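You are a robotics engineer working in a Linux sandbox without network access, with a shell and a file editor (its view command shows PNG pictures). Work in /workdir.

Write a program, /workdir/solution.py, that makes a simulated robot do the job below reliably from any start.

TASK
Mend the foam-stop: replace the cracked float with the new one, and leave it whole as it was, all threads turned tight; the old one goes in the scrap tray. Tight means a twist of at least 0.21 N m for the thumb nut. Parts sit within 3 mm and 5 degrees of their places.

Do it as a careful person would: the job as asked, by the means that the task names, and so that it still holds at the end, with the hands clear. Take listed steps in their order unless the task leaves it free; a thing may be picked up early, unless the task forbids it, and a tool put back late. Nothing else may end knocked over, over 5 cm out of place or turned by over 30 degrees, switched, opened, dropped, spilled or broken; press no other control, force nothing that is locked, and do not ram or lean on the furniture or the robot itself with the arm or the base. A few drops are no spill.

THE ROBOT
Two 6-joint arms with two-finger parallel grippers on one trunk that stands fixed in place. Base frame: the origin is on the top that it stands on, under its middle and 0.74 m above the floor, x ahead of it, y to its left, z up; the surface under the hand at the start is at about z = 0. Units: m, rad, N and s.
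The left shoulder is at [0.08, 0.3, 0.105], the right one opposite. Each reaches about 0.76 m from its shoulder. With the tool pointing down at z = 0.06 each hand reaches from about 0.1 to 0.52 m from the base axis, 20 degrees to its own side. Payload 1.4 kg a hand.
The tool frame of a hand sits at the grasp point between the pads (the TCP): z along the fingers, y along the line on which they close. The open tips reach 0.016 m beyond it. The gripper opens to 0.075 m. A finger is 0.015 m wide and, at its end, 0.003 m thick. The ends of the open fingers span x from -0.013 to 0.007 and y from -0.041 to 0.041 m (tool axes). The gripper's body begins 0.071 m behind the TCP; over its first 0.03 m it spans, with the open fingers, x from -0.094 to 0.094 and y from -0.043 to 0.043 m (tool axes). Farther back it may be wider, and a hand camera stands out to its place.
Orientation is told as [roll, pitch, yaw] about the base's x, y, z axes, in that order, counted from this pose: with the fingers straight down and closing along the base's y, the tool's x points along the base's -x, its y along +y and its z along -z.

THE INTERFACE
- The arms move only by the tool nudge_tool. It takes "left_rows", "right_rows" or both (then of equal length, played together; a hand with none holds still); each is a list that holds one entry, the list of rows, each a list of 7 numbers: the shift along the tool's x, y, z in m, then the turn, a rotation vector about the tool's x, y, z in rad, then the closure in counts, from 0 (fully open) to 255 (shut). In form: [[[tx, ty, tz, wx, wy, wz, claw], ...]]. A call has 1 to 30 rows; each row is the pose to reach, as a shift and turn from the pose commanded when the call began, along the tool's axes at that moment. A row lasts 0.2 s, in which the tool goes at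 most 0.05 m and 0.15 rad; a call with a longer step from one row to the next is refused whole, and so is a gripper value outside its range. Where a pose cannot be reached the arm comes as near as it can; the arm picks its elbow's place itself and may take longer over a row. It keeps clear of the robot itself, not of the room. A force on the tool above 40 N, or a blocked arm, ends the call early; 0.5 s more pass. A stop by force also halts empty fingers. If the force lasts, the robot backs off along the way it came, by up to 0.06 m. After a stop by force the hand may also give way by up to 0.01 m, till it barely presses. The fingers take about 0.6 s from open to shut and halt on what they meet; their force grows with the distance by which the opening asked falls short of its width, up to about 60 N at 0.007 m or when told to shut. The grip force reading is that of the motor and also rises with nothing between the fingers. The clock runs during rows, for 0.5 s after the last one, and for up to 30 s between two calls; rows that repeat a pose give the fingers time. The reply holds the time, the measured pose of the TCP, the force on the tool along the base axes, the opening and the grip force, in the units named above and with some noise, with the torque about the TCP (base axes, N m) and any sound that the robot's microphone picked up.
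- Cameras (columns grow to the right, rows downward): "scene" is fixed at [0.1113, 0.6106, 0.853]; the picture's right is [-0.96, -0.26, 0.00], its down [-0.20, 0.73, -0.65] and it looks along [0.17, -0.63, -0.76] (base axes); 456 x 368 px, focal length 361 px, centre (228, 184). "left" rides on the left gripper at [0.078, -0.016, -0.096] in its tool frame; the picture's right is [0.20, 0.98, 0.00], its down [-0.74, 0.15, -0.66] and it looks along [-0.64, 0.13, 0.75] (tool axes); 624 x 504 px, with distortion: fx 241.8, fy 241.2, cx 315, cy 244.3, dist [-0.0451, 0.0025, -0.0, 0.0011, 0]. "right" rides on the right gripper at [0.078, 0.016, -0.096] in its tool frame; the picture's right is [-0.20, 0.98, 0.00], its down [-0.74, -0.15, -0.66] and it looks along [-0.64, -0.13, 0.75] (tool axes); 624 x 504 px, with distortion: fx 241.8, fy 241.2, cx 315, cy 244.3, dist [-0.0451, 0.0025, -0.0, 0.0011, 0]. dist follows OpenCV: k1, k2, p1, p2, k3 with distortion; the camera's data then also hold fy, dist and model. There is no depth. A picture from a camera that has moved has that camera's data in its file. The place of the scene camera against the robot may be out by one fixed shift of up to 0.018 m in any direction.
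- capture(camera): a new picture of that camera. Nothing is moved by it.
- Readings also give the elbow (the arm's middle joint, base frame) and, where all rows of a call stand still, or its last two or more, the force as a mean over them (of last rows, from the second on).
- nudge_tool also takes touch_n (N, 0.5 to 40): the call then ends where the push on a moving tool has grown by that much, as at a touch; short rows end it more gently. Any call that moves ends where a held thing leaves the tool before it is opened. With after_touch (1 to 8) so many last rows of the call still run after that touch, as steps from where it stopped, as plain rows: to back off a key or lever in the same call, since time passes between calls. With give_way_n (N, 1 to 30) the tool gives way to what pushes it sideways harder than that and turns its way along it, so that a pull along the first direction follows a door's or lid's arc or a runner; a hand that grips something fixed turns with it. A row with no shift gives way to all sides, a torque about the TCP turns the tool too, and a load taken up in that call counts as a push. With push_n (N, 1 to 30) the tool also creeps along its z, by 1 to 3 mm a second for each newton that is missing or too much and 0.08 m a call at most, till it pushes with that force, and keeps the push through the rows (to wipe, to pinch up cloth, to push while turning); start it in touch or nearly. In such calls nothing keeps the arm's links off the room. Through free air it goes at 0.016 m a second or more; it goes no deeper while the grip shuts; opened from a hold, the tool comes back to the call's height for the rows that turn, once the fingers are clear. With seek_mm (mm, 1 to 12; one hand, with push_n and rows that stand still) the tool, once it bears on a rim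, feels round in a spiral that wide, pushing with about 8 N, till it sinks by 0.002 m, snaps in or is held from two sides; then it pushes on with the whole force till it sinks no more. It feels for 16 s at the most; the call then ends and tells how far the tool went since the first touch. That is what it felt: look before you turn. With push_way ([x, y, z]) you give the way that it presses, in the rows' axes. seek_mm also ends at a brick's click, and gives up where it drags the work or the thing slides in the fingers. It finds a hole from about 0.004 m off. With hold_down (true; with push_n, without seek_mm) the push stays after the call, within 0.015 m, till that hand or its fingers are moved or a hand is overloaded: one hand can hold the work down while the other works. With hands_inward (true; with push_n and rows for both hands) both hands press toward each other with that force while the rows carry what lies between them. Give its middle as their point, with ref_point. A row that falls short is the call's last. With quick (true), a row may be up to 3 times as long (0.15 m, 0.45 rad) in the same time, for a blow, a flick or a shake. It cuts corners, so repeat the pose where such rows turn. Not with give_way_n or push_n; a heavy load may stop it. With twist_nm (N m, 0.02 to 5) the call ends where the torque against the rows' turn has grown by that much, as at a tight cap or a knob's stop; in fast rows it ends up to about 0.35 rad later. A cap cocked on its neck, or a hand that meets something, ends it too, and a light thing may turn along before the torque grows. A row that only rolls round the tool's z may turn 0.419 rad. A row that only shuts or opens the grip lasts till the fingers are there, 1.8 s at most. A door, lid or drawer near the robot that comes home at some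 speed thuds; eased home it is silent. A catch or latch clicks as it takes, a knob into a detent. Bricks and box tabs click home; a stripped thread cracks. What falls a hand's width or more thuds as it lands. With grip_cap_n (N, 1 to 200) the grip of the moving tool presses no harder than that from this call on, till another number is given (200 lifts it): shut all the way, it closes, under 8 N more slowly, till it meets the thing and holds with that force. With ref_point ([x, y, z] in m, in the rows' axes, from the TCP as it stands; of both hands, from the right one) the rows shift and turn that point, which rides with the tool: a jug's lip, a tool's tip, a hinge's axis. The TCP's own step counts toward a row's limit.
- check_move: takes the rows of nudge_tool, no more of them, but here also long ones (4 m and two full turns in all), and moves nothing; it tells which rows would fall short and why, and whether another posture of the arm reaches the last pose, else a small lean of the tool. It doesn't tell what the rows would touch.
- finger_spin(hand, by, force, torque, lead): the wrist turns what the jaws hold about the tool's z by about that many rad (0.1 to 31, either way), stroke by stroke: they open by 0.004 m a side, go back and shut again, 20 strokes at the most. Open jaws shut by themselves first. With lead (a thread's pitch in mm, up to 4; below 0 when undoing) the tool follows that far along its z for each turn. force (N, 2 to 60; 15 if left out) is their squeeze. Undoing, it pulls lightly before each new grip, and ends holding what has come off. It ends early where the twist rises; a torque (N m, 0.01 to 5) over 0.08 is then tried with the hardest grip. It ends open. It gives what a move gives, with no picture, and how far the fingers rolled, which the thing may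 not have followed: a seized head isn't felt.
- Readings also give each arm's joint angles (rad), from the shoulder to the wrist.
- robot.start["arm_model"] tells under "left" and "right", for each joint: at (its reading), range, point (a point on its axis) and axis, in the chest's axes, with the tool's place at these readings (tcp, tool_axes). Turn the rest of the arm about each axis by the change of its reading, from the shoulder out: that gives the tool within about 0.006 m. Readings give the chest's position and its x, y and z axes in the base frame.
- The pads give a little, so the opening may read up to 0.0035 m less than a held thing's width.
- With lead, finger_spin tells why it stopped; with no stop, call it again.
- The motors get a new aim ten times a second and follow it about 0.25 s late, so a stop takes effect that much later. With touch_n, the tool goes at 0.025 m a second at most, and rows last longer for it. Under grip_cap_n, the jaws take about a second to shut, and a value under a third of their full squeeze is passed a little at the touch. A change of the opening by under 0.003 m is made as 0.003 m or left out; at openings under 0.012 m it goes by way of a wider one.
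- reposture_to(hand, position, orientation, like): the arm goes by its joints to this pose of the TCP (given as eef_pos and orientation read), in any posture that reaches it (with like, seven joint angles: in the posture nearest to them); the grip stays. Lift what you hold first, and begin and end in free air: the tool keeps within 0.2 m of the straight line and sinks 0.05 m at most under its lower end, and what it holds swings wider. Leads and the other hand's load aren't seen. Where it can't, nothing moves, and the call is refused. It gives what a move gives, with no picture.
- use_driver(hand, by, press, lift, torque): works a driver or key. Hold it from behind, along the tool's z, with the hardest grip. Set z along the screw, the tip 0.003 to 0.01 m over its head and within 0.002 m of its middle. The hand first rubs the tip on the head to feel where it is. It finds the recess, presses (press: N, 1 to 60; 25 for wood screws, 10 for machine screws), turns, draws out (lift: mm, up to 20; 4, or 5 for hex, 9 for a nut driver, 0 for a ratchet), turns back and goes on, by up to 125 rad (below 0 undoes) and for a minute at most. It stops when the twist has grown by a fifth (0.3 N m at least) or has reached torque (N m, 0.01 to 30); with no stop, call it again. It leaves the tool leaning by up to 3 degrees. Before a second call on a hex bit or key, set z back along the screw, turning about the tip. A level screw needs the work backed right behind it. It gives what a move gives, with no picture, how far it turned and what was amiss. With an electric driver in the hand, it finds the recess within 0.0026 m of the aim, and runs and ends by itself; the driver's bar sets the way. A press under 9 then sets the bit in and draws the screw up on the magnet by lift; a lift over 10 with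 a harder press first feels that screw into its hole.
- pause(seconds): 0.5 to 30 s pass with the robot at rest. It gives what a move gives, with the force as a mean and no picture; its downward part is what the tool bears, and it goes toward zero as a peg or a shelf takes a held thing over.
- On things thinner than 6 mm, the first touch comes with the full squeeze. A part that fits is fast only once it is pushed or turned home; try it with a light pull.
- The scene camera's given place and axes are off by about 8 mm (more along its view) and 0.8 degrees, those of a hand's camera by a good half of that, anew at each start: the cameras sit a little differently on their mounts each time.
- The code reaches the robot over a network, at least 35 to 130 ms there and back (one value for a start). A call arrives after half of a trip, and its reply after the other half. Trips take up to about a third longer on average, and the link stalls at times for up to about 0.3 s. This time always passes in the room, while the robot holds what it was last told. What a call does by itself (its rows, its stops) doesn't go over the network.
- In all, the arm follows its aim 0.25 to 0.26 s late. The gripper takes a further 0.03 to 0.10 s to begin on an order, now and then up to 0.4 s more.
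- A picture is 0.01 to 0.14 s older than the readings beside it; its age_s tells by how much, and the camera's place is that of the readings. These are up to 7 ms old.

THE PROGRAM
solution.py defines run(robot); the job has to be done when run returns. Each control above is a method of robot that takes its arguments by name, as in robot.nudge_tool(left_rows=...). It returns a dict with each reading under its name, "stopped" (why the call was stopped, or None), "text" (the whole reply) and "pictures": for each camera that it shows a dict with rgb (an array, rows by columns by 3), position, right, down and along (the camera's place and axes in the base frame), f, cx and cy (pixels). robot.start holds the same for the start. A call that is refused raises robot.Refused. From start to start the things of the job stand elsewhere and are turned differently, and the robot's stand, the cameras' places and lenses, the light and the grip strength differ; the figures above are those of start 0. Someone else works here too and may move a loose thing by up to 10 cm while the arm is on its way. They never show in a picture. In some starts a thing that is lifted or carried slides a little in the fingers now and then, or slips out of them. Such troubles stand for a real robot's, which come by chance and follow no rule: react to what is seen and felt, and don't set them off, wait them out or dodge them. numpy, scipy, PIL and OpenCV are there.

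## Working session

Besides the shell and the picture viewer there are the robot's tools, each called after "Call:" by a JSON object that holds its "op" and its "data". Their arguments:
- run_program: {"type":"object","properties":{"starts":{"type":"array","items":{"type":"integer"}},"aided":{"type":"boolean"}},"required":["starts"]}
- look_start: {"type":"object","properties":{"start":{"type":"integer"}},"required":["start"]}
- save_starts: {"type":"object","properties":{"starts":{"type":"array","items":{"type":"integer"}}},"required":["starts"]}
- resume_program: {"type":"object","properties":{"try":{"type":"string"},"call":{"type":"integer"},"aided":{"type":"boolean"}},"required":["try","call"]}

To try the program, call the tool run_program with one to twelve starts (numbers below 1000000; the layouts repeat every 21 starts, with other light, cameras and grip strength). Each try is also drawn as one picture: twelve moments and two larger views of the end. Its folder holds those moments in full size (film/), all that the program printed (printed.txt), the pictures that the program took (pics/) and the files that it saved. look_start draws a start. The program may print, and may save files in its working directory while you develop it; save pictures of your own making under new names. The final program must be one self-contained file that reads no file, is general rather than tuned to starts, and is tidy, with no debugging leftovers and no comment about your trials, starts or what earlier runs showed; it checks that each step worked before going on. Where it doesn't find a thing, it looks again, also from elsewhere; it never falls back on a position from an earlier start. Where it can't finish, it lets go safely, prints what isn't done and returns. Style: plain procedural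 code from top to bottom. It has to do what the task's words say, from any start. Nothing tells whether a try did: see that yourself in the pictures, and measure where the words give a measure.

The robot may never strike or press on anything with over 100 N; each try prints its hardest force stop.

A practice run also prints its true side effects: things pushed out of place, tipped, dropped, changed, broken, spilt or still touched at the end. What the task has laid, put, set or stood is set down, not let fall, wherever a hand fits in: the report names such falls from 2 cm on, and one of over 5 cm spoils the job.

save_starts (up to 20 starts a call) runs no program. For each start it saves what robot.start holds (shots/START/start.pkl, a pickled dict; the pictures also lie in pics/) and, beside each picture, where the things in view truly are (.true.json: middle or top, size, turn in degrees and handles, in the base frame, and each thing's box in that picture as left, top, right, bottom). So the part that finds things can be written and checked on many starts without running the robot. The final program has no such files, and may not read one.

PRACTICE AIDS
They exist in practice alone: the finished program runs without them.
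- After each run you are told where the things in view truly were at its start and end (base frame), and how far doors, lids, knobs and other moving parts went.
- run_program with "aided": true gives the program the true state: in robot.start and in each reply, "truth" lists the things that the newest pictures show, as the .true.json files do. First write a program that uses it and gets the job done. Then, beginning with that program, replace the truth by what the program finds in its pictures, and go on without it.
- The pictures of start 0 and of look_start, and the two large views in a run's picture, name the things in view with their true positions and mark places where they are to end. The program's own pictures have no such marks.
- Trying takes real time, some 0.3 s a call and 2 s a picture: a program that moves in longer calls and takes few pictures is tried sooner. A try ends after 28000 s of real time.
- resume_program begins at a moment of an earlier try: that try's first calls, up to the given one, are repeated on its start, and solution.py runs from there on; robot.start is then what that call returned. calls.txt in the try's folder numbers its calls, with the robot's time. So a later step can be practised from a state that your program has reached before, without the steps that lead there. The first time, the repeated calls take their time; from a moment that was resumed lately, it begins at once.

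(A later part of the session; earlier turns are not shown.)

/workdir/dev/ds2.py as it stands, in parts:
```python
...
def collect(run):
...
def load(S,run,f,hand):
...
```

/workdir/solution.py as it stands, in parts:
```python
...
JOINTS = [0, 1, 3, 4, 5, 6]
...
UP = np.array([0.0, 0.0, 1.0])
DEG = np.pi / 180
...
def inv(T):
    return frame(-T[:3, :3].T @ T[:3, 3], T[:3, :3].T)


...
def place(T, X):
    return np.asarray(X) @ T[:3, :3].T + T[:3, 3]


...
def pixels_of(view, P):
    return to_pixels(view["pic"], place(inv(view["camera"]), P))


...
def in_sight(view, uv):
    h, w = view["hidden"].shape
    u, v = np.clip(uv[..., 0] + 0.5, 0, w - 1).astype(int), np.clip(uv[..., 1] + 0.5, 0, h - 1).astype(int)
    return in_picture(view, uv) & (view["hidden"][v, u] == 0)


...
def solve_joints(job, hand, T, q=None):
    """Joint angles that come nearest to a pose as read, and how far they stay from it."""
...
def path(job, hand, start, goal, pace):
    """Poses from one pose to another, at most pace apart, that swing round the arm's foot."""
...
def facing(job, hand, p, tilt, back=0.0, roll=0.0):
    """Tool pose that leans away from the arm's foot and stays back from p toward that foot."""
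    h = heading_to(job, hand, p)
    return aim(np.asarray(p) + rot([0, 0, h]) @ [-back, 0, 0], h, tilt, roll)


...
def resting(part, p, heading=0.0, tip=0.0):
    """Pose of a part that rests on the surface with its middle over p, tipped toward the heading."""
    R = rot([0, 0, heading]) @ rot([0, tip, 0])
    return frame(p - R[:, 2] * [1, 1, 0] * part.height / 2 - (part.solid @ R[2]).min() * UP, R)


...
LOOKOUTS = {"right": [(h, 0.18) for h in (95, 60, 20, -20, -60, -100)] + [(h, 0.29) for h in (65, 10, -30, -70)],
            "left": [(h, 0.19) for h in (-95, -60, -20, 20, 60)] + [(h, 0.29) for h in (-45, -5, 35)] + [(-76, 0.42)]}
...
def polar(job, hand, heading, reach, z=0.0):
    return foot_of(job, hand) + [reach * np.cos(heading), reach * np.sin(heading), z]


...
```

```bash
cd /workdir/dev; sed -n 450,900p p5_job.py
```

```text
    settle(job, hand, T, tolerance=0.0015, tries=2, touch_n=6)
    return grasp(job, hand, part, P)


def make_room(job, part):
    """Moves the part that is nearest to one which no hand can take."""
    others = [other for other in job.parts if other is not part and other.pose is not None]
    other = min(others, key=lambda other: np.linalg.norm(spot_of(other) - spot_of(part)), default=None)
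    if other is None or np.linalg.norm(spot_of(other) - spot_of(part)) > 0.16:
        raise GiveUp("the %s is where no hand can take it" % part.name)
    log("MAKE ROOM", other.name)
    fetch(job, "right", other, False)
    put_down(job, "right", 0.0, polar(job, "right", -1.5 if spot_of(part)[1] > -0.42 else 0.0, 0.25))


def fetch(job, hand, part, may_clear=True):
    """Gets a part from the table into this hand. One that has fallen over is stood up first, and one that this
    hand can't take is brought over by the other."""
    for _ in range(12):
        for taker in (hand, OTHER[hand]):
            choice = choose_grip(job, taker, part, taker == hand)
            if choice:
                break
        if not choice and not may_clear:
            break
        if not choice:
            make_room(job, part)
            find_part(job, part, spot_of(part))
            continue
        _, P, T, after = choice
        log("t=%.0f" % job.reply["t"], "GRIP", taker, part.name, "cost %.1f" % choice[0], "z", T[:3, 2], "at", T[:3, 3] * 1000, "after", after)
        job.failed.append(T)
        if take_from_table(job, taker, part, P, T):
            job.failed.pop()
            if after is None:
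                return
            put_down(job, taker, after, polar(job, hand, part.aside, 0.25) if taker == hand else BETWEEN_HANDS)
    raise GiveUp("the %s couldn't be picked up" % part.name)


def free_places(job, hand, tip, near):
    """Poses in which the held part can be put down with this tip and taken again, the nearest to a place first."""
    part, things = job.held[hand][0], posts(job)
    X, taken = hand_points(part.width + ROOM), [spot_of(o) for o in job.parts if o.pose is not None]
    taken += [p + 0.1 * unit(foot_of(job, "right") - p) for p in taken if part.height > 0.05]
    taken += [unit_pose(job)[:3, 3]]
    spots = [polar(job, "right", h * DEG, r) for h in range(-96, 70, 3) for r in np.arange(0.235, 0.45, 0.02)]
    for p in sorted(spots, key=lambda p: np.linalg.norm(p - near)):
        crowded = np.linalg.norm(p - taken, axis=1).min() < 0.1
        if crowded or off_plate(job, p) < 0.06 or clearance(p[None], job.walls) < 0.05:
            continue
        for turn in (0, 45, -45, 90, -90) if is_level(tip) else (90, -90, 60, -60, 0):
            P = resting(part, p, heading_to(job, hand, p) + turn * DEG, tip)
            T = holding(job, hand, P)
            if clearance(place(T, X), np.r_[things, walls_near(job, p)]) > 0.012 and can_visit(job, hand, T):
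                yield P
                break


def set_down(job, hand, P):
    """Lowers the held part to pose P, till the surface takes it, and lets go."""
    part = job.held[hand][0]
    go(job, hand, frame(0.03 * UP) @ holding(job, hand, P), pace=0.015)
    if feel(job, hand, frame(-0.004 * UP) @ holding(job, hand, P), 0.0055) > SLIDE + 0.006:
        return
    part.pose = resting(part, *lie_of(part, held_pose(job, hand)))
    release(job, hand)
    go(job, hand, frame(0.04 * UP) @ tool(job, hand), pace=0.015)


def put_down(job, hand, tip, near):
    """Sets the held part on a bare place of the table and sees where it stays."""
    part, blocked = job.held[hand][0], []
    for P in free_places(job, hand, tip, near):
        p = lie_of(part, P)[0]
        if any(np.linalg.norm(p - other) < 0.05 for other in blocked):
            continue
        log("t=%.0f" % job.reply["t"], "PUT", part.name, p * 1000, "z", holding(job, hand, P)[:3, 2])
        with suppress(Blocked):
            travel(job, hand, frame(0.04 * UP) @ holding(job, hand, P))
            if bareness(job, survey(job, hand), p, 0.045) > 0.95 - 0.03 * len(blocked):
                set_down(job, hand, P)
        if not job.held[hand]:
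            return find_part(job, part, p, [survey(job, hand)])
        blocked.append(p)
    raise GiveUp("there is no free place for the %s" % part.name)


# The steps of the job

def over_unit(job, hand, part):
    """Brings the open hand to the foam-stop; returns that one's pose as the hand's camera shows it from there."""
    z, back = (0.195, 0.0) if hand == "right" else (0.13, 0.06)
    above = facing(job, hand, unit_pose(job)[:3, 3] + z * UP, part.tilt, back)
    travel(job, hand, above, claw=claw_for(part.width + ROOM))
    return see_unit(job, look(job, hand))


def lift_off(job, hand, G):
    """Lifts the part that the hand holds at pose G clear of the rod; tells whether it came off."""
    part = job.held[hand][0]
    if feel(job, hand, leaned(job, hand, frame((ROD_TOP + 0.012 - part.seat) * UP) @ G), 0.005) < 0.009:
        tr(job, part)
        return True
    feel(job, hand, G)
    release(job, hand)
    part.mounted = True
    return False


def take_off(job, hand, part):
    """Takes a loose part off the foam-stop."""
    for _ in range(3):
        P = upright(job, hand, place(over_unit(job, hand, part), part.seat * UP))
        G = grip_pose(P, part.grips[0], heading_to(job, hand, P[:3, 3]), part.tilt)
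        move(job, hand, G, pace=0.012)
        settle(job, hand, G, tolerance=0.001, tries=3)
        if grasp(job, hand, part, P) and lift_off(job, hand, G):
            return
    raise GiveUp("the %s doesn't come off" % part.name)


def is_seated(job, part, z):
    """Whether a picture shows the part on the foam-stop with its underside at height z."""
    for tilt, back in ((20, 0.03), (30, 0.07)):
        travel(job, job.busy, facing(job, job.busy, unit_pose(job)[:3, 3] + 0.195 * UP, tilt * DEG, back))
        view = look(job, job.busy)
        P = inv(view["camera"]) @ see_unit(job, view) @ frame(z * UP)
        fit = fit_pose(view, part.shapes, P, [7e-4, 7e-4, 0.005, 0.015, 0.015, 1e-4], 8)
        dbg(view, fit, "seated " + part.name)
        log("     seated", part.name, gap(P, fit["T"])[:3] * 1000)
        tr(job, part)
        clear = fit["share"] > (0.27 if part.colour else 0.5) and fit["count"] >= 18
        if clear and np.linalg.norm(gap(P, fit["T"])[:3]) < 0.003:
            log("     uneven", part.name == "cover" and unevenness(view, fit["T"], part))
            return part.name != "cover" or unevenness(view, fit["T"], part) < 0.4
    return False


def thread_on(job, part):
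    """Lowers the part in the right hand over the rod onto its seat and lets go; tells whether it went on."""
    hand = "right"
    mouth = 0.05 if part.name == "chamber" else ROD_TOP
    travel(job, hand, carrying(job, hand, place(unit_pose(job), (ROD_TOP + SLIDE + 0.01) * UP)))
    for miss in [(0, 0), (0, 0), (2, 0), (-2, 0), (0, 2), (0, -2)]:
        go(job, hand, carrying(job, hand, place(unit_pose(job), max(mouth + SLIDE + 0.006, 0.1) * UP)), pace=0.012)
        view = look(job, hand)
        U = see_unit(job, view)
        see_held(job, hand, view)
        tr(job, part)
        U = frame(upright(job, hand, U[:3, 3])[:3, :3] @ [*miss, 0] / 1000) @ U
        for z in (0.01, 0.005, 0.002, -0.002):
            move(job, hand, carrying(job, hand, place(U, (mouth + z) * UP)), pace=0.005, touch_n=6)
            check_held(job, hand)
            log("     off", (held_pose(job, hand)[:3, 3] - place(U, (mouth + z) * UP)) * 1000, job.reply["stopped"])
        slack = 0.012 if part.name == "new float" else 0.0062
        if feel(job, hand, carrying(job, hand, place(U, (part.seat - 0.002) * UP)), 0.0035) < slack:
            release(job, hand)
            part.mounted = True
            return True
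    return False


def put_on(job, part):
    """Gets a part onto the foam-stop; one that doesn't go on is put down and taken anew."""
    for _ in range(3):
        if part.pose is not None:
            fetch(job, "right", part)
        if part.mounted or thread_on(job, part):
            return
        log("NOT ON")
        put_down(job, "right", 0.0, polar(job, "right", part.aside, 0.235))
    raise GiveUp("the %s doesn't go onto the foam-stop" % part.name)


def nut_pose(job, up=0.0):
    """Tool pose round the nut's head, as upright as the arm allows."""
    p = unit_pose(job)[:3, 3] + (0.162 + up) * UP
    for tilt in np.arange(0, 10, 0.5) * DEG:
        G = facing(job, "right", p, tilt) @ frame(-PAD * UP)
        if reachable(job, "right", frame(0.001 * UP) @ G):
            return G
    raise GiveUp("the hand can't stand upright over the thumb nut")


def rolled(job, G):
    return gap(G, tool(job, "right"))[5]


def roll_to(job, G, roll, sink=0.0, **options):
    """Rolls the right hand to this angle from pose G; returns the turns made."""
    before = rolled(job, G)
    n = max(1, int(np.ceil(abs(roll - before) / 0.41)))
    rows = [[0, 0, sink * k / n, 0, 0, (roll - before) * k / n, job.claw["right"]] for k in range(1, n + 1)]
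    send(job, "right", rows, **options)
    state(job, "right", "roll %.2f..%.2f" % (before, rolled(job, G)))
    return abs(rolled(job, G) - before) / (2 * np.pi)


def regrip(job, G, roll, force):
    """Opens round the nut, rolls the wrist to this angle and grips again."""
    open_to(job, "right", 0.044)
    roll_to(job, G, roll)
    if np.linalg.norm(gap(G, tool(job, "right"))[:3]) > 0.0015:
        settle(job, "right", G @ frame(R=rot(rolled(job, G) * UP)), tolerance=0.0012, tries=2)
    if abs(set_claw(job, "right", 255, grip_cap_n=force) - job.parts[0].width) > 0.004:
        log("LOST at regrip")
        lose(job, "right", job.parts[0], G[:3, 3])


def undo_nut(job, nut):
    """Undoes the thumb nut till it lifts off. Near the thread's end each stroke begins a little the other way,
    so that a nut which sits askew on the first thread drops into it."""
    over_unit(job, "right", nut)
    settle(job, "right", nut_pose(job), pace=0.012, claw=claw_for(0.044))
    for _ in range(26):
        G = nut_pose(job, 0.0005 * min(job.undone, THREAD_TURNS))
        if job.undone < THREAD_TURNS - 0.9:
            regrip(job, G, STROKE, 25 if job.undone else 60)
            job.undone += max(0.1, roll_to(job, G, -STROKE, -0.0006))
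            continue
        regrip(job, G, 1.0, 25)
        roll_to(job, G, STROKE)
        roll_to(job, G, -STROKE, -0.0006)
        x, y = tool(job, "right")[:2, 1]
        take_hold(job, "right", nut, frame(place(unit_pose(job), nut.seat * UP), rot(np.arctan2(-x, y) * UP)))
        if lift_off(job, "right", G @ frame(R=rot(rolled(job, G) * UP))):
            return
    raise GiveUp("the thumb nut doesn't come off")


def twist(job):
    return -np.dot(job.reply["right_moment"], tool(job, "right")[:3, 2])


def tighten_nut(job):
    """Runs the thumb nut down and tightens it; returns the turns made and the twist that was felt."""
    G, turns, idle, most = nut_pose(job), 0.0, [0.04], 0.0
    settle(job, "right", G, pace=0.012)
    while turns < 2 * THREAD_TURNS:
        regrip(job, G, -STROKE, 20)
        turns += max(0.1, roll_to(job, G, STROKE, 0.0006, twist_nm=0.12))
        if not job.reply["stopped"] and (len(idle) < 4 or twist(job) < np.median(idle) + 0.12):
            idle.append(twist(job))
            continue
        regrip(job, G, -0.8, 200)
        for _ in range(16):
            send(job, "right", [[0, 0, 0, 0, 0, 0.08, 255]] * 3)
            felt = twist(job) - max(0.0, np.median(idle))
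            log("     twist %.2f at %.2f" % (felt, rolled(job, G)))
            most = max(most, felt)
            if felt > WANTED_TWIST or felt < most - 0.15:
                break
        if most > LEAST_TWIST + 0.07:
            break
    open_to(job, "right", 0.05)
    move(job, "right", G)
    return turns, most


def remove(job, part):
    """Takes a part off the foam-stop and puts it aside."""
    if part.mounted and part.name == "thumb nut":
        undo_nut(job, part)
    elif part.mounted:
        take_off(job, "right", part)
    if job.held["right"]:
        put_down(job, "right", 0.0, polar(job, "right", part.aside, 0.235))


def in_tray(job, part):
    """Whether the left hand's camera sees the part in the tray."""
    p = job.tray[:3, 3]
    view = lookout(job, "left", heading_to(job, "left", p) / DEG, min(0.36, reach_of(job, "left", p) - 0.01))
    job.tray = spot_tray(job, view)
    if job.tray is None:
        view = find_tray(job)
    return lies_in_tray(job, view, part)


def over_tray(job, tip):
    """Brings the part in the left hand over the tray; returns the pose in which it is to rest there."""
    part = job.held["left"][0]
    for _ in range(5):
        p = job.tray[:3, 3] * [1, 1, 0]
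        P = resting(part, p + 0.004 * UP, heading_to(job, "left", p), tip)
        travel(job, "left", drawn_in(job, "left", frame(0.08 * UP) @ holding(job, "left", P), 0.03))
        job.tray = spot_tray(job, look(job, "left"))
        if job.tray is None:
            find_tray(job)
        elif np.linalg.norm(job.tray[:2, 3] - p[:2]) < 0.02:
            return frame(job.tray[:3, 3] * [1, 1, 0] - p) @ P
    raise GiveUp("the scrap tray doesn't stay in sight")


def scrap(job, part):
    """Sets the old float into the scrap tray with the left hand."""
    for _ in range(5):
        if part.mounted:
            take_off(job, "left", part)
        elif not job.held["left"]:
            if in_tray(job, part):
                part.pose = None
                return
            find_part(job, part, job.tray[:3, 3] if part.pose is None else spot_of(part))
            fetch(job, "left", part)
        P = over_tray(job, held_tip(job, "left"))
        truth(job, "scrap tray")
        go(job, "left", frame(0.055 * UP) @ holding(job, "left", P))
        set_down(job, "left", P)
    raise GiveUp("the old float doesn't stay in the scrap tray")


def refit(job, part):
    """Puts a part onto the foam-stop; one that doesn't sit right is put aside, taken anew and put on again."""
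    put_on(job, part)
    for _ in range(2):
        if is_seated(job, part, part.seat):
            return
        log("NOT SEATED")
        remove(job, part)
        put_on(job, part)


def fasten(job, nut):
    """Puts the thumb nut on and turns it tight; one that doesn't run down is taken off and started again."""
    for _ in range(3):
        if nut.mounted:
            over_unit(job, "right", nut)
        put_on(job, nut)
        turns, felt = tighten_nut(job)
        log("TWIST", felt, "turns", turns)
        print("The thumb nut took %.1f turns and a twist of %.2f N m." % (turns, felt))
        if felt > LEAST_TWIST + 0.07 and (is_seated(job, nut, COVER_TOP) or turns > THREAD_TURNS - 1):
            return
        job.undone = max(0.0, THREAD_TURNS - turns) if felt > LEAST_TWIST else THREAD_TURNS
        undo_nut(job, nut)
    raise GiveUp("the thumb nut doesn't get tight")


def clear_cover(job, nut):
    """Takes the thumb nut off the cover where it has fallen beside the rod; tells whether it lay there."""
    rod = over_unit(job, "right", nut)[:3, 3]
    p = spot_on_cover(job, job.views[-1], nut)
    tr(job, nut)
    if p is None:
        return False
    radial = heading_to(job, "right", p)
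    heading = radial + wrap(np.arctan2(p[1] - rod[1], p[0] - rod[0]) - radial, np.pi)
    P = frame(p, rot(heading * UP))
    G = leaned(job, "right", grip_pose(P, 0.016, heading, 0.0))
    go(job, "right", frame(0.025 * UP) @ G, pace=0.015)
    feel(job, "right", G)
    if set_claw(job, "right", 255, grip_cap_n=25) < 0.012:
        lose(job, "right", nut, p)
    state(job, "right", "GRIP on cover")
    take_hold(job, "right", nut, P)
    put_down(job, "right", 0.0, polar(job, "right", nut.aside, 0.235))
    return True


def recover(job, part):
    """After a part has left the fingers: finds out whether it is on the foam-stop or where it has fallen.
    One that fell over the rod and is nowhere on the table is felt for on the foam-stop, once. An old float that
    fell into the tray is taken again, to be set down there."""
    near = np.linalg.norm(job.fell - unit_pose(job)[:3, 3]) < 0.11
    open_to(job, job.busy, 0.075)
    job.reply = job.robot.pause(seconds=2)
    if near and is_seated(job, part, part.seat):
        part.mounted, part.pose = True, None
    elif near and part.name == "thumb nut" and clear_cover(job, part):
        return
    elif part.name == "old float" and in_tray(job, part):
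        part.pose = spot_part(job, job.views[-1], part)
        if part.pose is not None:
            with suppress(GiveUp):
                fetch(job, "left", part, False)
    elif not search(job, part, job.fell):
        if not near or job.unseen is part:
            raise GiveUp("the %s fell and wasn't found" % part.name)
        part.mounted, part.pose, job.unseen = True, None, part


def get_ready(job):
    """Finds the foam-stop, the new float and the tray, and calibrates both arms."""
    for hand in OTHER:
        p = tool(job, hand)[:3, 3] * [1, 1, 0]
        go(job, hand, facing(job, hand, p + 0.2 * UP, 14 * DEG), pace=0.02)
    find_unit(job)
    learn_arm(job, "right")
    views = job.views[::-1]
    park(job, "right")
    learn_arm(job, "left")
    find_tray(job)
    find_part(job, job.parts[4], unit_pose(job)[:3, 3], views)


def withdraw(job):
    """Sets down whatever a hand still holds and takes the hands away."""
    hand = job.busy
    with suppress(GiveUp, Lost, job.robot.Refused):
        if job.held[hand]:
            put_down(job, hand, held_tip(job, hand), BETWEEN_HANDS if hand == "left" else polar(job, hand, -0.5, 0.25))
    with suppress(Lost, job.robot.Refused):
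        if job.held[hand]:
            feel(job, hand, raised(tool(job, hand), 0.01))
    job.held[hand] = None
    try:
        open_to(job, hand, 0.075)
        park(job, job.busy)
    except (GiveUp, job.robot.Refused):
        print("The %s hand couldn't be taken away." % job.busy)


def run(robot):
    job = new_job(robot)
    nut, cover, chamber, old, new = job.parts
    steps = [(remove, nut), (remove, cover), (remove, chamber), (scrap, old),
             (refit, new), (refit, chamber), (refit, cover), (fasten, nut)]
    try:
        get_ready(job)
        for _ in range(len(steps) + 20):
            do, part = steps[0]
            keep(job, "%s_%s" % (do.__name__, part.name.replace(" ", "_")))
            try:
                do(job, part)
                steps.pop(0)
            except Lost as lost:
                print("The %s has left the fingers." % lost.args[0].name)
                if do is not recover:
                    steps.insert(0, (recover, lost.args[0]))
            except Blocked as why:
                print("Trying again: %s." % why)
            if not steps:
                break
    except (GiveUp, robot.Refused) as why:
        print("Stopped: %s." % why)
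        failed(job)
    withdraw(job)
    if steps:
        print("Not done: %s." % ", ".join("%s the %s" % (do.__name__, part.name) for do, part in steps))
    else:
        print("The new float is in, the thumb nut is tight and the old float is in the scrap tray.")
```

```bash
cd /workdir/dev; cat mont.py; cat t6.py; cat show.sh; python3 mont.py /tmp/m50.png 3 0.75 ../runs/047_start50/d04[1-9]_chamber.jpg; grep -n "chamber" ../runs/047_start50/log.txt | head -40
```

```text
import sys,glob
from PIL import Image,ImageDraw
# usage: mont.py out cols scale files...
out,cols,sc=sys.argv[1],int(sys.argv[2]),float(sys.argv[3]); fs=sys.argv[4:]
ims=[Image.open(f).convert('RGB') for f in fs]
w=int(max(i.size[0] for i in ims)*sc); h=int(max(i.size[1] for i in ims)*sc)
W=Image.new('RGB',(w*cols,h*((len(ims)+cols-1)//cols)))
for k,(f,im) in enumerate(zip(fs,ims)):
    im=im.resize((int(im.size[0]*sc),int(im.size[1]*sc)),Image.LANCZOS); ImageDraw.Draw(im).text((3,3),f.split('/')[-1],fill=(0,255,0)); W.paste(im,((k%cols)*w,(k//cols)*h))
W.save(out)
import sys,glob
S={}; exec(open('/workdir/solution.py').read().split('# practice only')[0],S)
S['dbg']=S['log']=lambda *a:None
from ds2 import *
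name=sys.argv[1]; n=bad=0; errs=[]
for run in sorted(glob.glob('../runs/0[2-9][0-9]_*')):
    if not os.path.exists(run+'/remove_chamber.pkl') or run[8:11]=='020': continue
    for _,f,hand,nm,c,yaw,tilt in collect(run):
        if nm!=name: continue
        job,v=load(S,run,f,hand); part=[p for p in job.parts if p.name==name][0]
        P=S['spot_part'](job,v,part); dist=np.linalg.norm(v['camera'][:3,3]-c); n+=1
        if P is None: print(f[8:],'%.2f'%dist,'MISSED',tilt); bad+=1; continue
        p,h,tip=S['lie_of'](part,P); tip=np.degrees(tip); e=np.linalg.norm((p-c)[:2])*1000
        if len(part.tips)==2: tilt=min(tilt,180-tilt)
        if abs(tip-tilt)>20 or e>10: bad+=1; print(f[8:],'%.2f'%dist,'true',tilt,'got %.0f'%tip,'err %.0f'%e)
        else: errs.append(e)
print(name,n,'views',bad,'bad; err',np.percentile(errs,[50,90]))
#!/bin/bash
# show.sh RUN START [pattern]
grep -E "${3:-GRIP|PUT|SHORT|LOST|sighted|TWIST|NOT|MOVED|INJECT|Error|GiveUp|in tray|in hand}" /workdir/runs/$1_start$2/log.txt | cut -c1-${W:-150}
76:     TRUE chamber cover [0.296, -0.152, 0.185] yaw -90.0 tilt 0
83:     TRUE chamber cover [0.276, -0.438, 0.012] yaw -155.0 tilt 0
84:KEPT remove_chamber t 183.9
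86:t=194 shut on chamber right [ 294.39 -153.78  121.38] tilt 25.1 y_z -0.0 open 0.0517 grip 25.2 F [-0.5, 0.0, 0.5] M [-0.01, 0.01, -0.01] None
88:     TRUE clear chamber [0.29, -0.155, 0.217] yaw -90.0 tilt 0
90:t=200 PUT chamber [ 314.85 -286.65    0.  ] z [ 0.42  0.02 -0.91]
94:  fit 32 chamber [(0.87, 59)]
95:  sighted chamber [ 315.28 -286.35    0.  ] [0. 0.] 0.21
96:     TRUE clear chamber [0.317, -0.284, 0.045] yaw -120.0 tilt 0
134:KEPT refit_chamber t 280.1
136:t=280 GRIP right chamber cost 0.1 z [ 0.42  0.02 -0.91] at [ 313.17 -286.46   79.53] after None
137:  fit 41 chamber [(0.41, 31)]
138:  fit 42 chamber [(0.44, 22)]
139:  fit 43 chamber [(0.42, 33)]
140:  fit 44 chamber [(0.55, 43)]
141:  fit 45 chamber [(0.61, 46)]
142:  fit 46 chamber [(0.45, 35)]
143:  fit 47 chamber [(0.63, 49)]
144:  fit 48 chamber [(0.23, 18)]
145:  fit 49 chamber [(0.33, 25)]
146:  fit 50 chamber [(0.72, 55)]
147:  sighted chamber [ 229.42 -297.69    0.  ] [0. 0.] 0.42
148:     TRUE clear chamber [0.226, -0.292, 0.045] yaw -120.0 tilt 0
149:  fit 51 chamber [(0.37, 28)]
150:  fit 52 chamber [(0.76, 59)]
151:  sighted chamber [-12.64 297.72   0.  ] [-5.42 90.  ] 0.60
152:     TRUE clear chamber [0.226, -0.292, 0.045] yaw -120.0 tilt 0
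159:  fit 53 chamber [(0.49, 38)]
160:  fit 54 chamber [(0.5, 39)]
161:  fit 55 chamber [(0.88, 67)]
162:  sighted chamber [ 224.64 -287.53    0.  ] [0. 0.] 0.53
163:     TRUE clear chamber [0.226, -0.292, 0.045] yaw -120.0 tilt 0
167:t=387 GRIP right chamber cost 0.4 z [ 0.42 -0.08 -0.91] at [ 222.56 -287.13   79.53] after None
168:  fit 56 chamber [(0.86, 57)]
169:  sighted chamber [ 226.69 -294.33    0.  ] [0. 0.] 0.22
170:     TRUE clear chamber [0.226, -0.292, 0.045] yaw -120.0 tilt 0
172:t=397 shut on chamber right [ 224.99 -293.74   79.71] tilt 25.1 y_z 0.0 open 0.0523 grip 25.9 F [0.7, -0.1, 1.0] M [-0.03, 0.03, 0.0] None
174:  fit 58 held chamber [(0.81, 50)]
176:     TRUE clear chamber [0.294, -0.152, 0.143] yaw -77.0 tilt 1
183:  fit 60 seated chamber [(0.75, 51)]
```

View /tmp/m50.png

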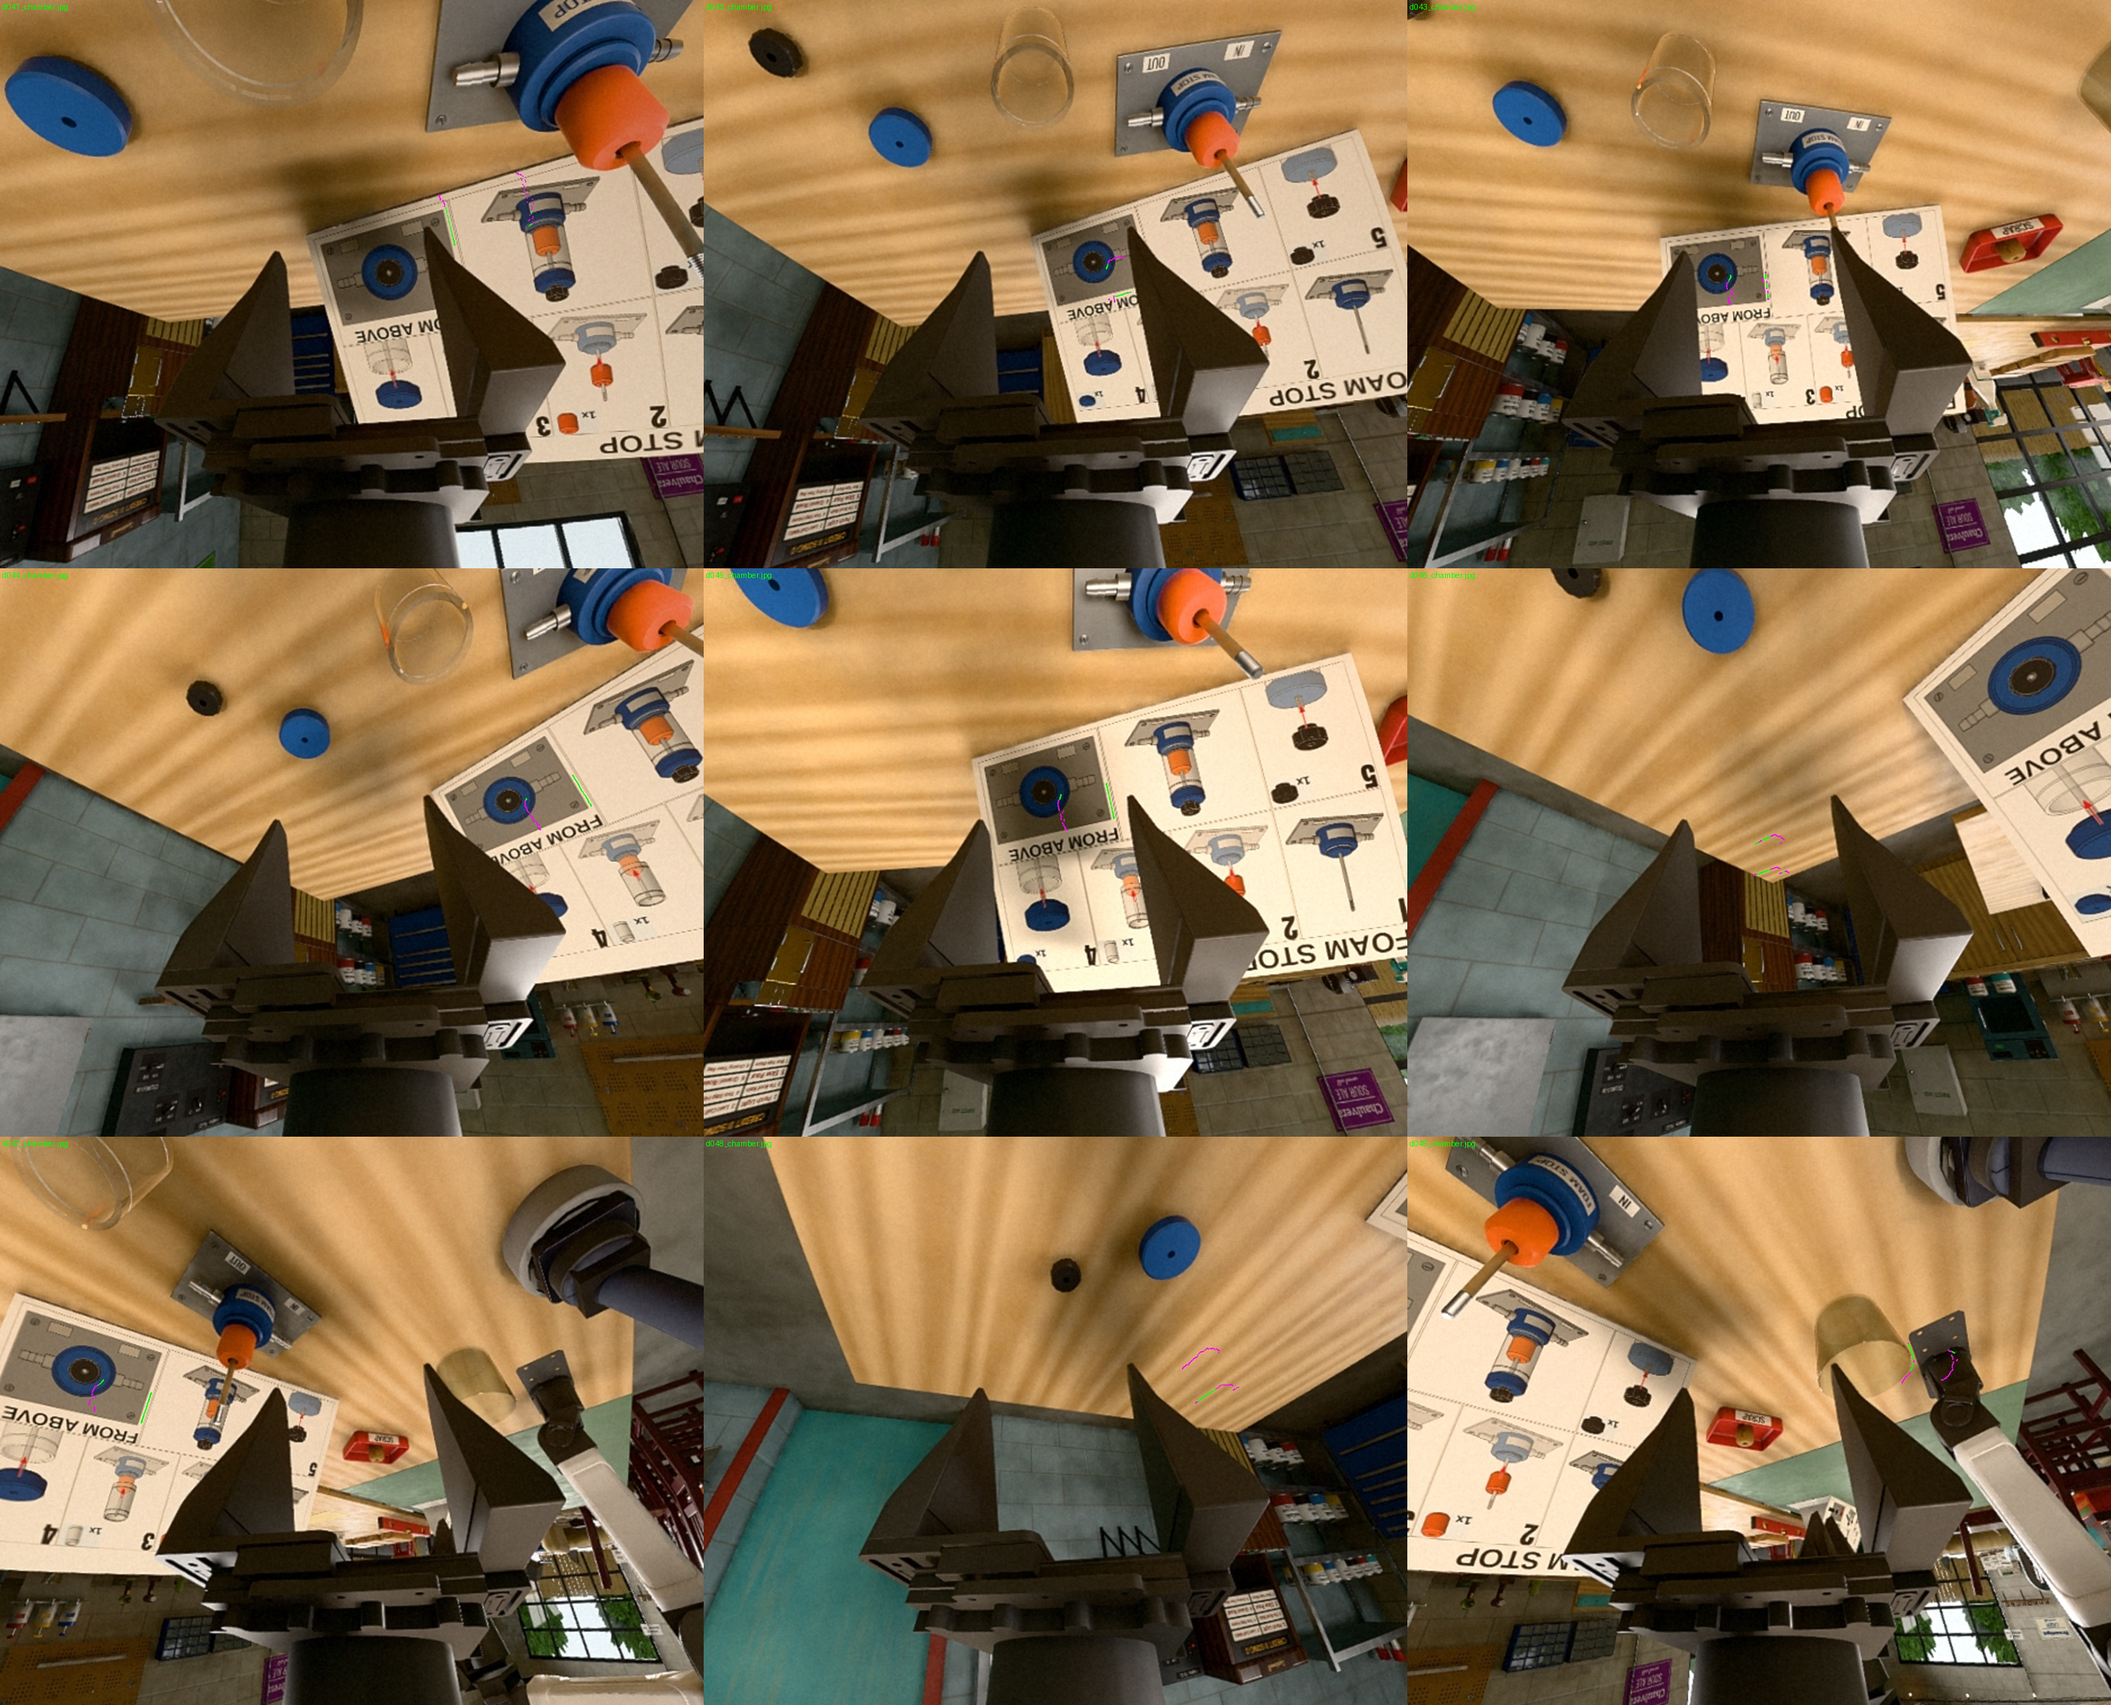

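```bash
cd /workdir/dev; cat ds2.py; cat dbg.py | head -120; cat r2.py; cat build.py
```

```text
# data set of logged sightings: (run, picture, hand, part name, true centre, yaw, tilt)
import sys,glob,re,os,pickle,json
import numpy as np
from PIL import Image
def collect(run):
    f=run+'/ds2.pkl'
    if os.path.exists(f): return pickle.load(open(f,'rb'))
    L=open(run+'/log.txt').read().split('\n'); out=[]
    fs=sorted(glob.glob(run+'/pics/*right.png')+glob.glob(run+'/pics/*left.png'))
    th=np.array([np.array(Image.open(f).convert('RGB').resize((124,100)),float) for f in fs])
    for i,l in enumerate(L):
        m=re.match(r'  fit (\d+) (thumb nut|cover|chamber|old float|new float) ',l)
        if m and i+2<len(L) and 'TRUE' in L[i+2] and re.match(r'  (sighted|seen|found)',L[i+1]):
            t=re.match(r'.*(\[.*\]) yaw (\S+) tilt (\S+)',L[i+2])
            h=Image.open(run+'/d%03d_%s.jpg'%(int(m.group(1)),m.group(2).replace(' ','_')))
            d=np.abs(th-np.array(h.resize((124,100)),float)).mean((1,2,3))
            p=fs[d.argmin()]
            out.append((run,p,'left' if 'left' in p else 'right',m.group(2),np.array(eval(t.group(1))),float(t.group(2)),float(t.group(3))))
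    pickle.dump(out,open(f,'wb')); return out
def load(S,run,f,hand):
    job=S['SimpleNamespace'](**pickle.load(open(sorted(glob.glob(run+'/remove_chamber.pkl'))[0],'rb'))); job.views=[]
    job.held={'left':None,'right':None}
    for p in job.parts: p.pose=None
    new=S['new_parts']()
    for p,q in zip(new,job.parts): p.mounted=q.mounted
    job.parts=new
    pic=json.load(open(f[:-4]+'.json')); pic['rgb']=np.array(Image.open(f).convert('RGB'))
    old=[s[0] for s in job.sightings if s[0]['hand']==hand][-1]
    read=S['camera_pose'](pic)@S['inv'](old['mount'])
    q=np.array(job.model[hand]['at'])[S['JOINTS']]; q[0]=S['heading_to'](job,hand,read[:3,3])
    q,_=S['solve_joints'](job,hand,read,q); q,short=S['solve_joints'](job,hand,read,q)
    v=S['make_view'](pic); v['shot']=dict(hand=hand,read=read,mount=old['mount'],stance=S['posture'](job,hand,q)); v['opening']=0.06
    return job,S['refresh'](job,v)
import pickle
np.set_printoptions(precision=2, suppress=True, linewidth=200)
DBG = {"n": 0}


def log(*a):
    with open("log.txt", "a") as f:
        print(*a, file=f)


def dbg(view, fits, name):
    DBG["n"] += 1
    fits = fits if isinstance(fits, list) else [fits]
    im = cv2.resize(view["pic"]["rgb"], None, fx=2, fy=2, interpolation=cv2.INTER_CUBIC)
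    for r in fits:
        if "dbg" in r:
            for u, g in zip(*r["dbg"][:2]):
                cv2.circle(im, tuple(int(round(v)) for v in u * 2 + 0.5), 1, (0, 255, 0) if g else (255, 0, 255), -1)
    cv2.imwrite("d%03d_%s.jpg" % (DBG["n"], name.replace(" ", "_")), im[..., ::-1])
    log("  fit", DBG["n"], name, [(round(float(r["share"]), 2), r["count"]) for r in fits if r])


def truth(job, *names):
    for t in job.reply.get("truth", []):
        if t["name"] in names and "centre" in t:
            log("     TRUE", t["name"], t["centre"], "yaw", t["yaw"], "tilt", t["tilt"])


def state(job, hand, note=""):
    T = tool(job, hand)
    r = job.reply
    log("t=%.0f" % r["t"], note, hand, T[:3, 3] * 1000, "tilt %.1f" % (np.arccos(-T[2, 2]) / DEG), "y_z %.1f" % (T[2, 1] / DEG), "open", r[hand + "_opening"],
        "grip", r[hand + "_grasp_force"], "F", r[hand + "_force"], "M", r[hand + "_moment"], r["stopped"])


def extra(job):
    std = ("t:", "left_", "right_", "chest", "left joints", "right joints")
    log("     TEXT", [l for l in job.reply["text"].split("\n") if not l.startswith(std)])


def keep(job, name):
    pickle.dump({k: v for k, v in vars(job).items() if k not in ("robot", "reply", "views")}, open(name + ".pkl", "wb"))
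    log("KEPT", name, "t", job.reply["t"])


def restore(robot, path):
    job = SimpleNamespace(**pickle.load(open(path, "rb")))
    job.robot, job.views = robot, []
    job.reply = robot.pause(seconds=0.5)
    return job


def tr(job, part):
    truth(job, {"cover": "chamber cover", "chamber": "clear chamber", "old float": "cracked float"}.get(part.name, part.name))
FITS = []


def failed(job):
    import traceback
    log(traceback.format_exc())
    extra(job)
    keep(job, "failed")
    for c in ("scene", "right", "left"):
        r = job.robot.capture(camera=c)
        log(c, [(t["name"], t["centre"], t["tilt"]) for t in r.get("truth", []) if "centre" in t])


plain_look, WATCH = look, {}
def look(job, hand):
    view = plain_look(job, hand)
    for t in job.reply.get("truth", []):
        if "centre" in t and t["name"].split()[0] in ("leaflet", "cup", "scrap"):
            if np.abs(np.array(WATCH.setdefault(t["name"], t["centre"])) - t["centre"]).max() > 0.0025:
                log("t=%.0f MOVED" % job.reply["t"], t["name"], WATCH[t["name"]], t["centre"])
                WATCH[t["name"]] = t["centre"]
    return view


def revive(robot, path):
    old = restore(robot, path)
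    parts = new_parts()
    for p, q in zip(parts, old.parts):
        p.pose, p.mounted = q.pose, q.mounted
    old.parts = parts
    for k, v in dict(gripped=0.0, fell=None, unseen=None, failed=[], undone=0.0).items():
        if not hasattr(old, k):
            setattr(old, k, v)
    return old
# ---- cut


def run(robot):
    job = revive(robot, "/workdir/runs/047_start55/refit_new_float.pkl")
    nut, cover, chamber, old, new = job.parts
    look(job, "left"); tr(job, new)
    try:
        refit(job, new)
    except Lost:
        log("lost")
    withdraw(job)
import sys,re
args=[a for a in sys.argv[1:] if a.endswith('.py')]; opts=[a for a in sys.argv[1:] if not a.endswith('.py')]
out=open('/workdir/dev/p1_geom.py').read()
for f in ['p2_vis.py','p3_arm.py']+[a for a in args if a!='inject.py']:
    s=open('/workdir/dev/'+f).read(); out+=s.split('# ---- cut\n')[-1]
if 'final' in opts:
    out=''.join(l for l in out.splitlines(True) if not re.match(r'\s*((log|dbg|state|tr|truth|keep|extra|failed)\(|FITS\.|result\["dbg"\])',l))
else:
    out+='\n\n'+open('/workdir/dev/dbg.py').read()
    if 'inject.py' in args: out+='\n'+'\n'.join(opts)+'\n'+open('/workdir/dev/inject.py').read()
open('/workdir/solution.py','w').write(out); compile(out,'solution.py','exec')
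```

```bash
cd /workdir/dev; cat > t11.py <<'EOF'
import sys,glob
S={}; exec(open('/workdir/solution.py').read().split('# practice only')[0],S)
S['dbg']=S['log']=lambda *a:None
from ds2 import *
globals().update({k:v for k,v in S.items() if not k.startswith('__')})
run='../runs/047_start50'
fs=sorted(glob.glob(run+'/pics/*right.png'))
job,v=load(S,run,fs[-1],'right')
ch=job.parts[2]
def view_at(h,r,roll,z=0.21,tilt=16):
    T=facing(job,'right',polar(job,'right',h*DEG,r,z),tilt*DEG,roll=roll*DEG)
    q=np.array(job.model['right']['at'])[JOINTS]; q[0]=h*DEG
    for _ in range(3): q,short=solve_joints(job,'right',T,q)
    return dict(v,camera=T@inv(v['tool'])),short
def obl(view,p):
    P=resting(ch,p); uv=pixels_of(view,place(P,ch.solid))
    if in_sight(view,uv).mean()<0.99 or place(inv(view['camera']),p)[2]<0.05: return 0
    d=p+0.06*UP-view['camera'][:3,3]
    return np.degrees(np.arctan2(np.hypot(d[0],d[1]),-d[2])) if np.linalg.norm(d)<0.42 else 0
def table(looks):
    vs=[view_at(*l) for l in looks]
    print([round(s*1000,1) for _,s in vs])
    for r in (0.14,0.16,0.18,0.2,0.22,0.25,0.3):
        print(r,' '.join('%3d'%max(obl(w,polar(job,'right',h*DEG,r)) for w,_ in vs) for h in range(-60,61,10)))
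table([(h,r,0) for h,r,*_ in LOOKOUTS['right']])
for l in eval(sys.argv[1]):
    print(l); table([l])
EOF
OMP_NUM_THREADS=1 python3 t11.py "[(-50,.24,80),(-50,.24,-80),(-50,.24,-60),(-60,.22,-70),(-70,.22,-80),(50,.24,80),(70,.22,80)]"
cat > t12.py <<'EOF'
import sys,glob
S={}; exec(open('/workdir/solution.py').read().split('# practice only')[0],S)
S['dbg']=S['log']=lambda *a:None
from ds2 import *
globals().update({k:v for k,v in S.items() if not k.startswith('__')})
out=[]
for run in sorted(glob.glob('../runs/0[2-9][0-9]_*')):
    if not os.path.exists(run+'/ds2.pkl') or run[8:11]=='020': continue
    for _,f,hand,nm,c,yaw,tilt in collect(run):
        if nm!='chamber' or 20<tilt<160: continue
        job,v=load(S,run,f,hand); d=c+0.015*UP-v['camera'][:3,3]
        out.append(np.degrees(np.arctan2(np.hypot(d[0],d[1]),-d[2])))
print(np.round(np.sort(out)))
EOF
OMP_NUM_THREADS=1 timeout 300 python3 t12.py
```

```text
[np.float64(0.0), np.float64(0.0), np.float64(0.0), np.float64(0.0), np.float64(0.0), np.float64(0.0), np.float64(0.0), np.float64(0.0), np.float64(0.0), np.float64(0.0)]
0.14   0   0   0   0   0   0   0   0   0   0   0   0   0
0.16  21  27  25  23  21  27  25  23  21  27  25  23  21
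0.18  33  31  29  27  33  31  29  27  33  31  29  34  32
0.2  36  34  32  38  36  34  32  38  36  34  39  37  35
0.22  39  37  35  41  39  37  35  41  39  37  42  40  38
0.25  43  42  40  45  43  42  40  45  43  42  46  44  42
0.3  49  48  44  50  49  48  44  50  49  48  51  50  48
(-50, 0.24, 80)
[np.float64(0.0)]
0.14  28  24  21  20  21   0   0   0   0   0   0   0   0
0.16  26  22  18  16  17   0   0   0   0   0   0   0   0
0.18  25  20  14  11   0   0   0   0   0   0   0   0   0
0.2  25  18  11   7   0   0   0   0   0   0   0   0   0
0.22   0  18  10   3   0   0   0   0   0   0   0   0   0
0.25  27  19  11   0   0   0   0   0   0   0   0   0   0
0.3  32  25  18   0   0   0   0   0   0   0   0   0   0
(-50, 0.24, -80)
[np.float64(0.0)]
0.14  15  19  24  29  33  37  40  43   0   0   0   0   0
0.16  12  18  24  29  34  38  41  44  47   0   0   0   0
0.18  10  17  24  30  35  39  43  46  48   0   0   0   0
0.2  10  18  25  31  36  40  44  47  50   0   0   0   0
0.22  12  19  26   0   0   0   0  49  51  53   0   0   0
0.25  17  23   0   0   0   0   0   0   0   0   0   0   0
0.3  26  30  35   0   0   0   0   0   0   0   0   0   0
(-50, 0.24, -60)
[np.float64(0.0)]
0.14   0   0   0  25  30  34   0   0   0   0   0   0   0
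0.16   0   0  20  26  31  35   0   0   0   0   0   0   0
0.18   0  15  22  27  32  37  41   0   0   0   0   0   0
0.2   0  17  24  29  34  39  42   0   0   0   0   0   0
0.22  15  20  26  31  36  41  44  47   0   0   0   0   0
0.25  21  25  30  35  40  43  47  50   0   0   0   0   0
0.3  31  33  37   0   0   0  51  54   0   0   0   0   0
(-60, 0.22, -70)
[np.float64(0.0)]
0.14  16  21  26  31  34  38  41   0   0   0   0   0   0
0.16  16  22  27  32  36  39  42   0   0   0   0   0   0
0.18  18  24  29  34  38  41  44  47   0   0   0   0   0
0.2  20  26  31  36  40  43  46  48   0   0   0   0   0
0.22  23  28   0  38  42  45  48  50   0   0   0   0   0
0.25  27  32   0   0   0   0  50  52   0   0   0   0   0
0.3  35  39  42   0   0   0   0   0   0   0   0   0   0
(-70, 0.22, -80)
[np.float64(0.0)]
0.14  23  28  32  36  39  42  44   0   0   0   0   0   0
0.16  23  28  33  37  40  43  46  48   0   0   0   0   0
0.18  24  30  34  39  42  45  47  50   0   0   0   0   0
0.2  26   0   0   0   0  47  49  51   0   0   0   0   0
0.22   0   0   0   0   0   0  51  53   0   0   0   0   0
0.25  31   0   0   0   0   0   0   0   0   0   0   0   0
0.3  38  42   0   0   0   0   0   0   0   0   0   0   0
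(50, 0.24, 80)
[np.float64(0.0)]
0.14   0  52  51  49  47  45  42  39  35  32  28  24  21
0.16   0   0  52  50   0   0   0   0  36  31  26  22  18
0.18   0   0   0   0   0   0   0   0   0  31  25  20  14
0.2   0   0   0   0   0   0   0   0   0   0  25  18  11
0.22   0   0   0   0   0   0   0   0   0   0   0  18  10
0.25   0   0   0   0   0   0   0   0   0   0  27  19  11
0.3   0   0   0   0   0   0   0   0  43  38  32  25  18
(70, 0.22, 80)
[np.float64(0.0)]
0.14   0   0  52  51  50  48  46  44  41  38  34  30  26
0.16   0   0   0  52  51   0   0   0   0   0   0  30  25
0.18   0   0   0   0   0   0   0   0   0   0   0   0  25
0.2   0   0   0   0   0   0   0   0   0   0   0   0  25
0.22   0   0   0   0   0   0   0   0   0   0   0   0  26
0.25   0   0   0   0   0   0   0   0   0   0   0  34  28
0.3   0   0   0   0   0   0   0   0   0  48  44  39   0
[27. 27. 32. 35. 37. 37. 37. 37. 37. 38. 38. 42. 42. 43. 43. 43. 44. 44. 44. 44. 44. 44. 44. 44. 44. 44. 44. 44. 44. 45. 45. 45. 45. 45. 45. 45. 45. 45. 45. 45. 45. 45. 45. 46. 46. 46. 46. 46. 46.
 46. 46. 46. 46. 46. 46. 46. 46. 46. 46. 46. 46. 46. 47. 47. 47. 47. 47. 47. 47. 47. 47. 47. 47. 47. 48. 48. 48. 48. 48. 48. 48. 48. 48. 49. 49. 49. 49. 49. 49. 53. 56. 56. 61. 61. 66. 67. 67. 68.
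 69. 69. 70. 71. 79.]
```

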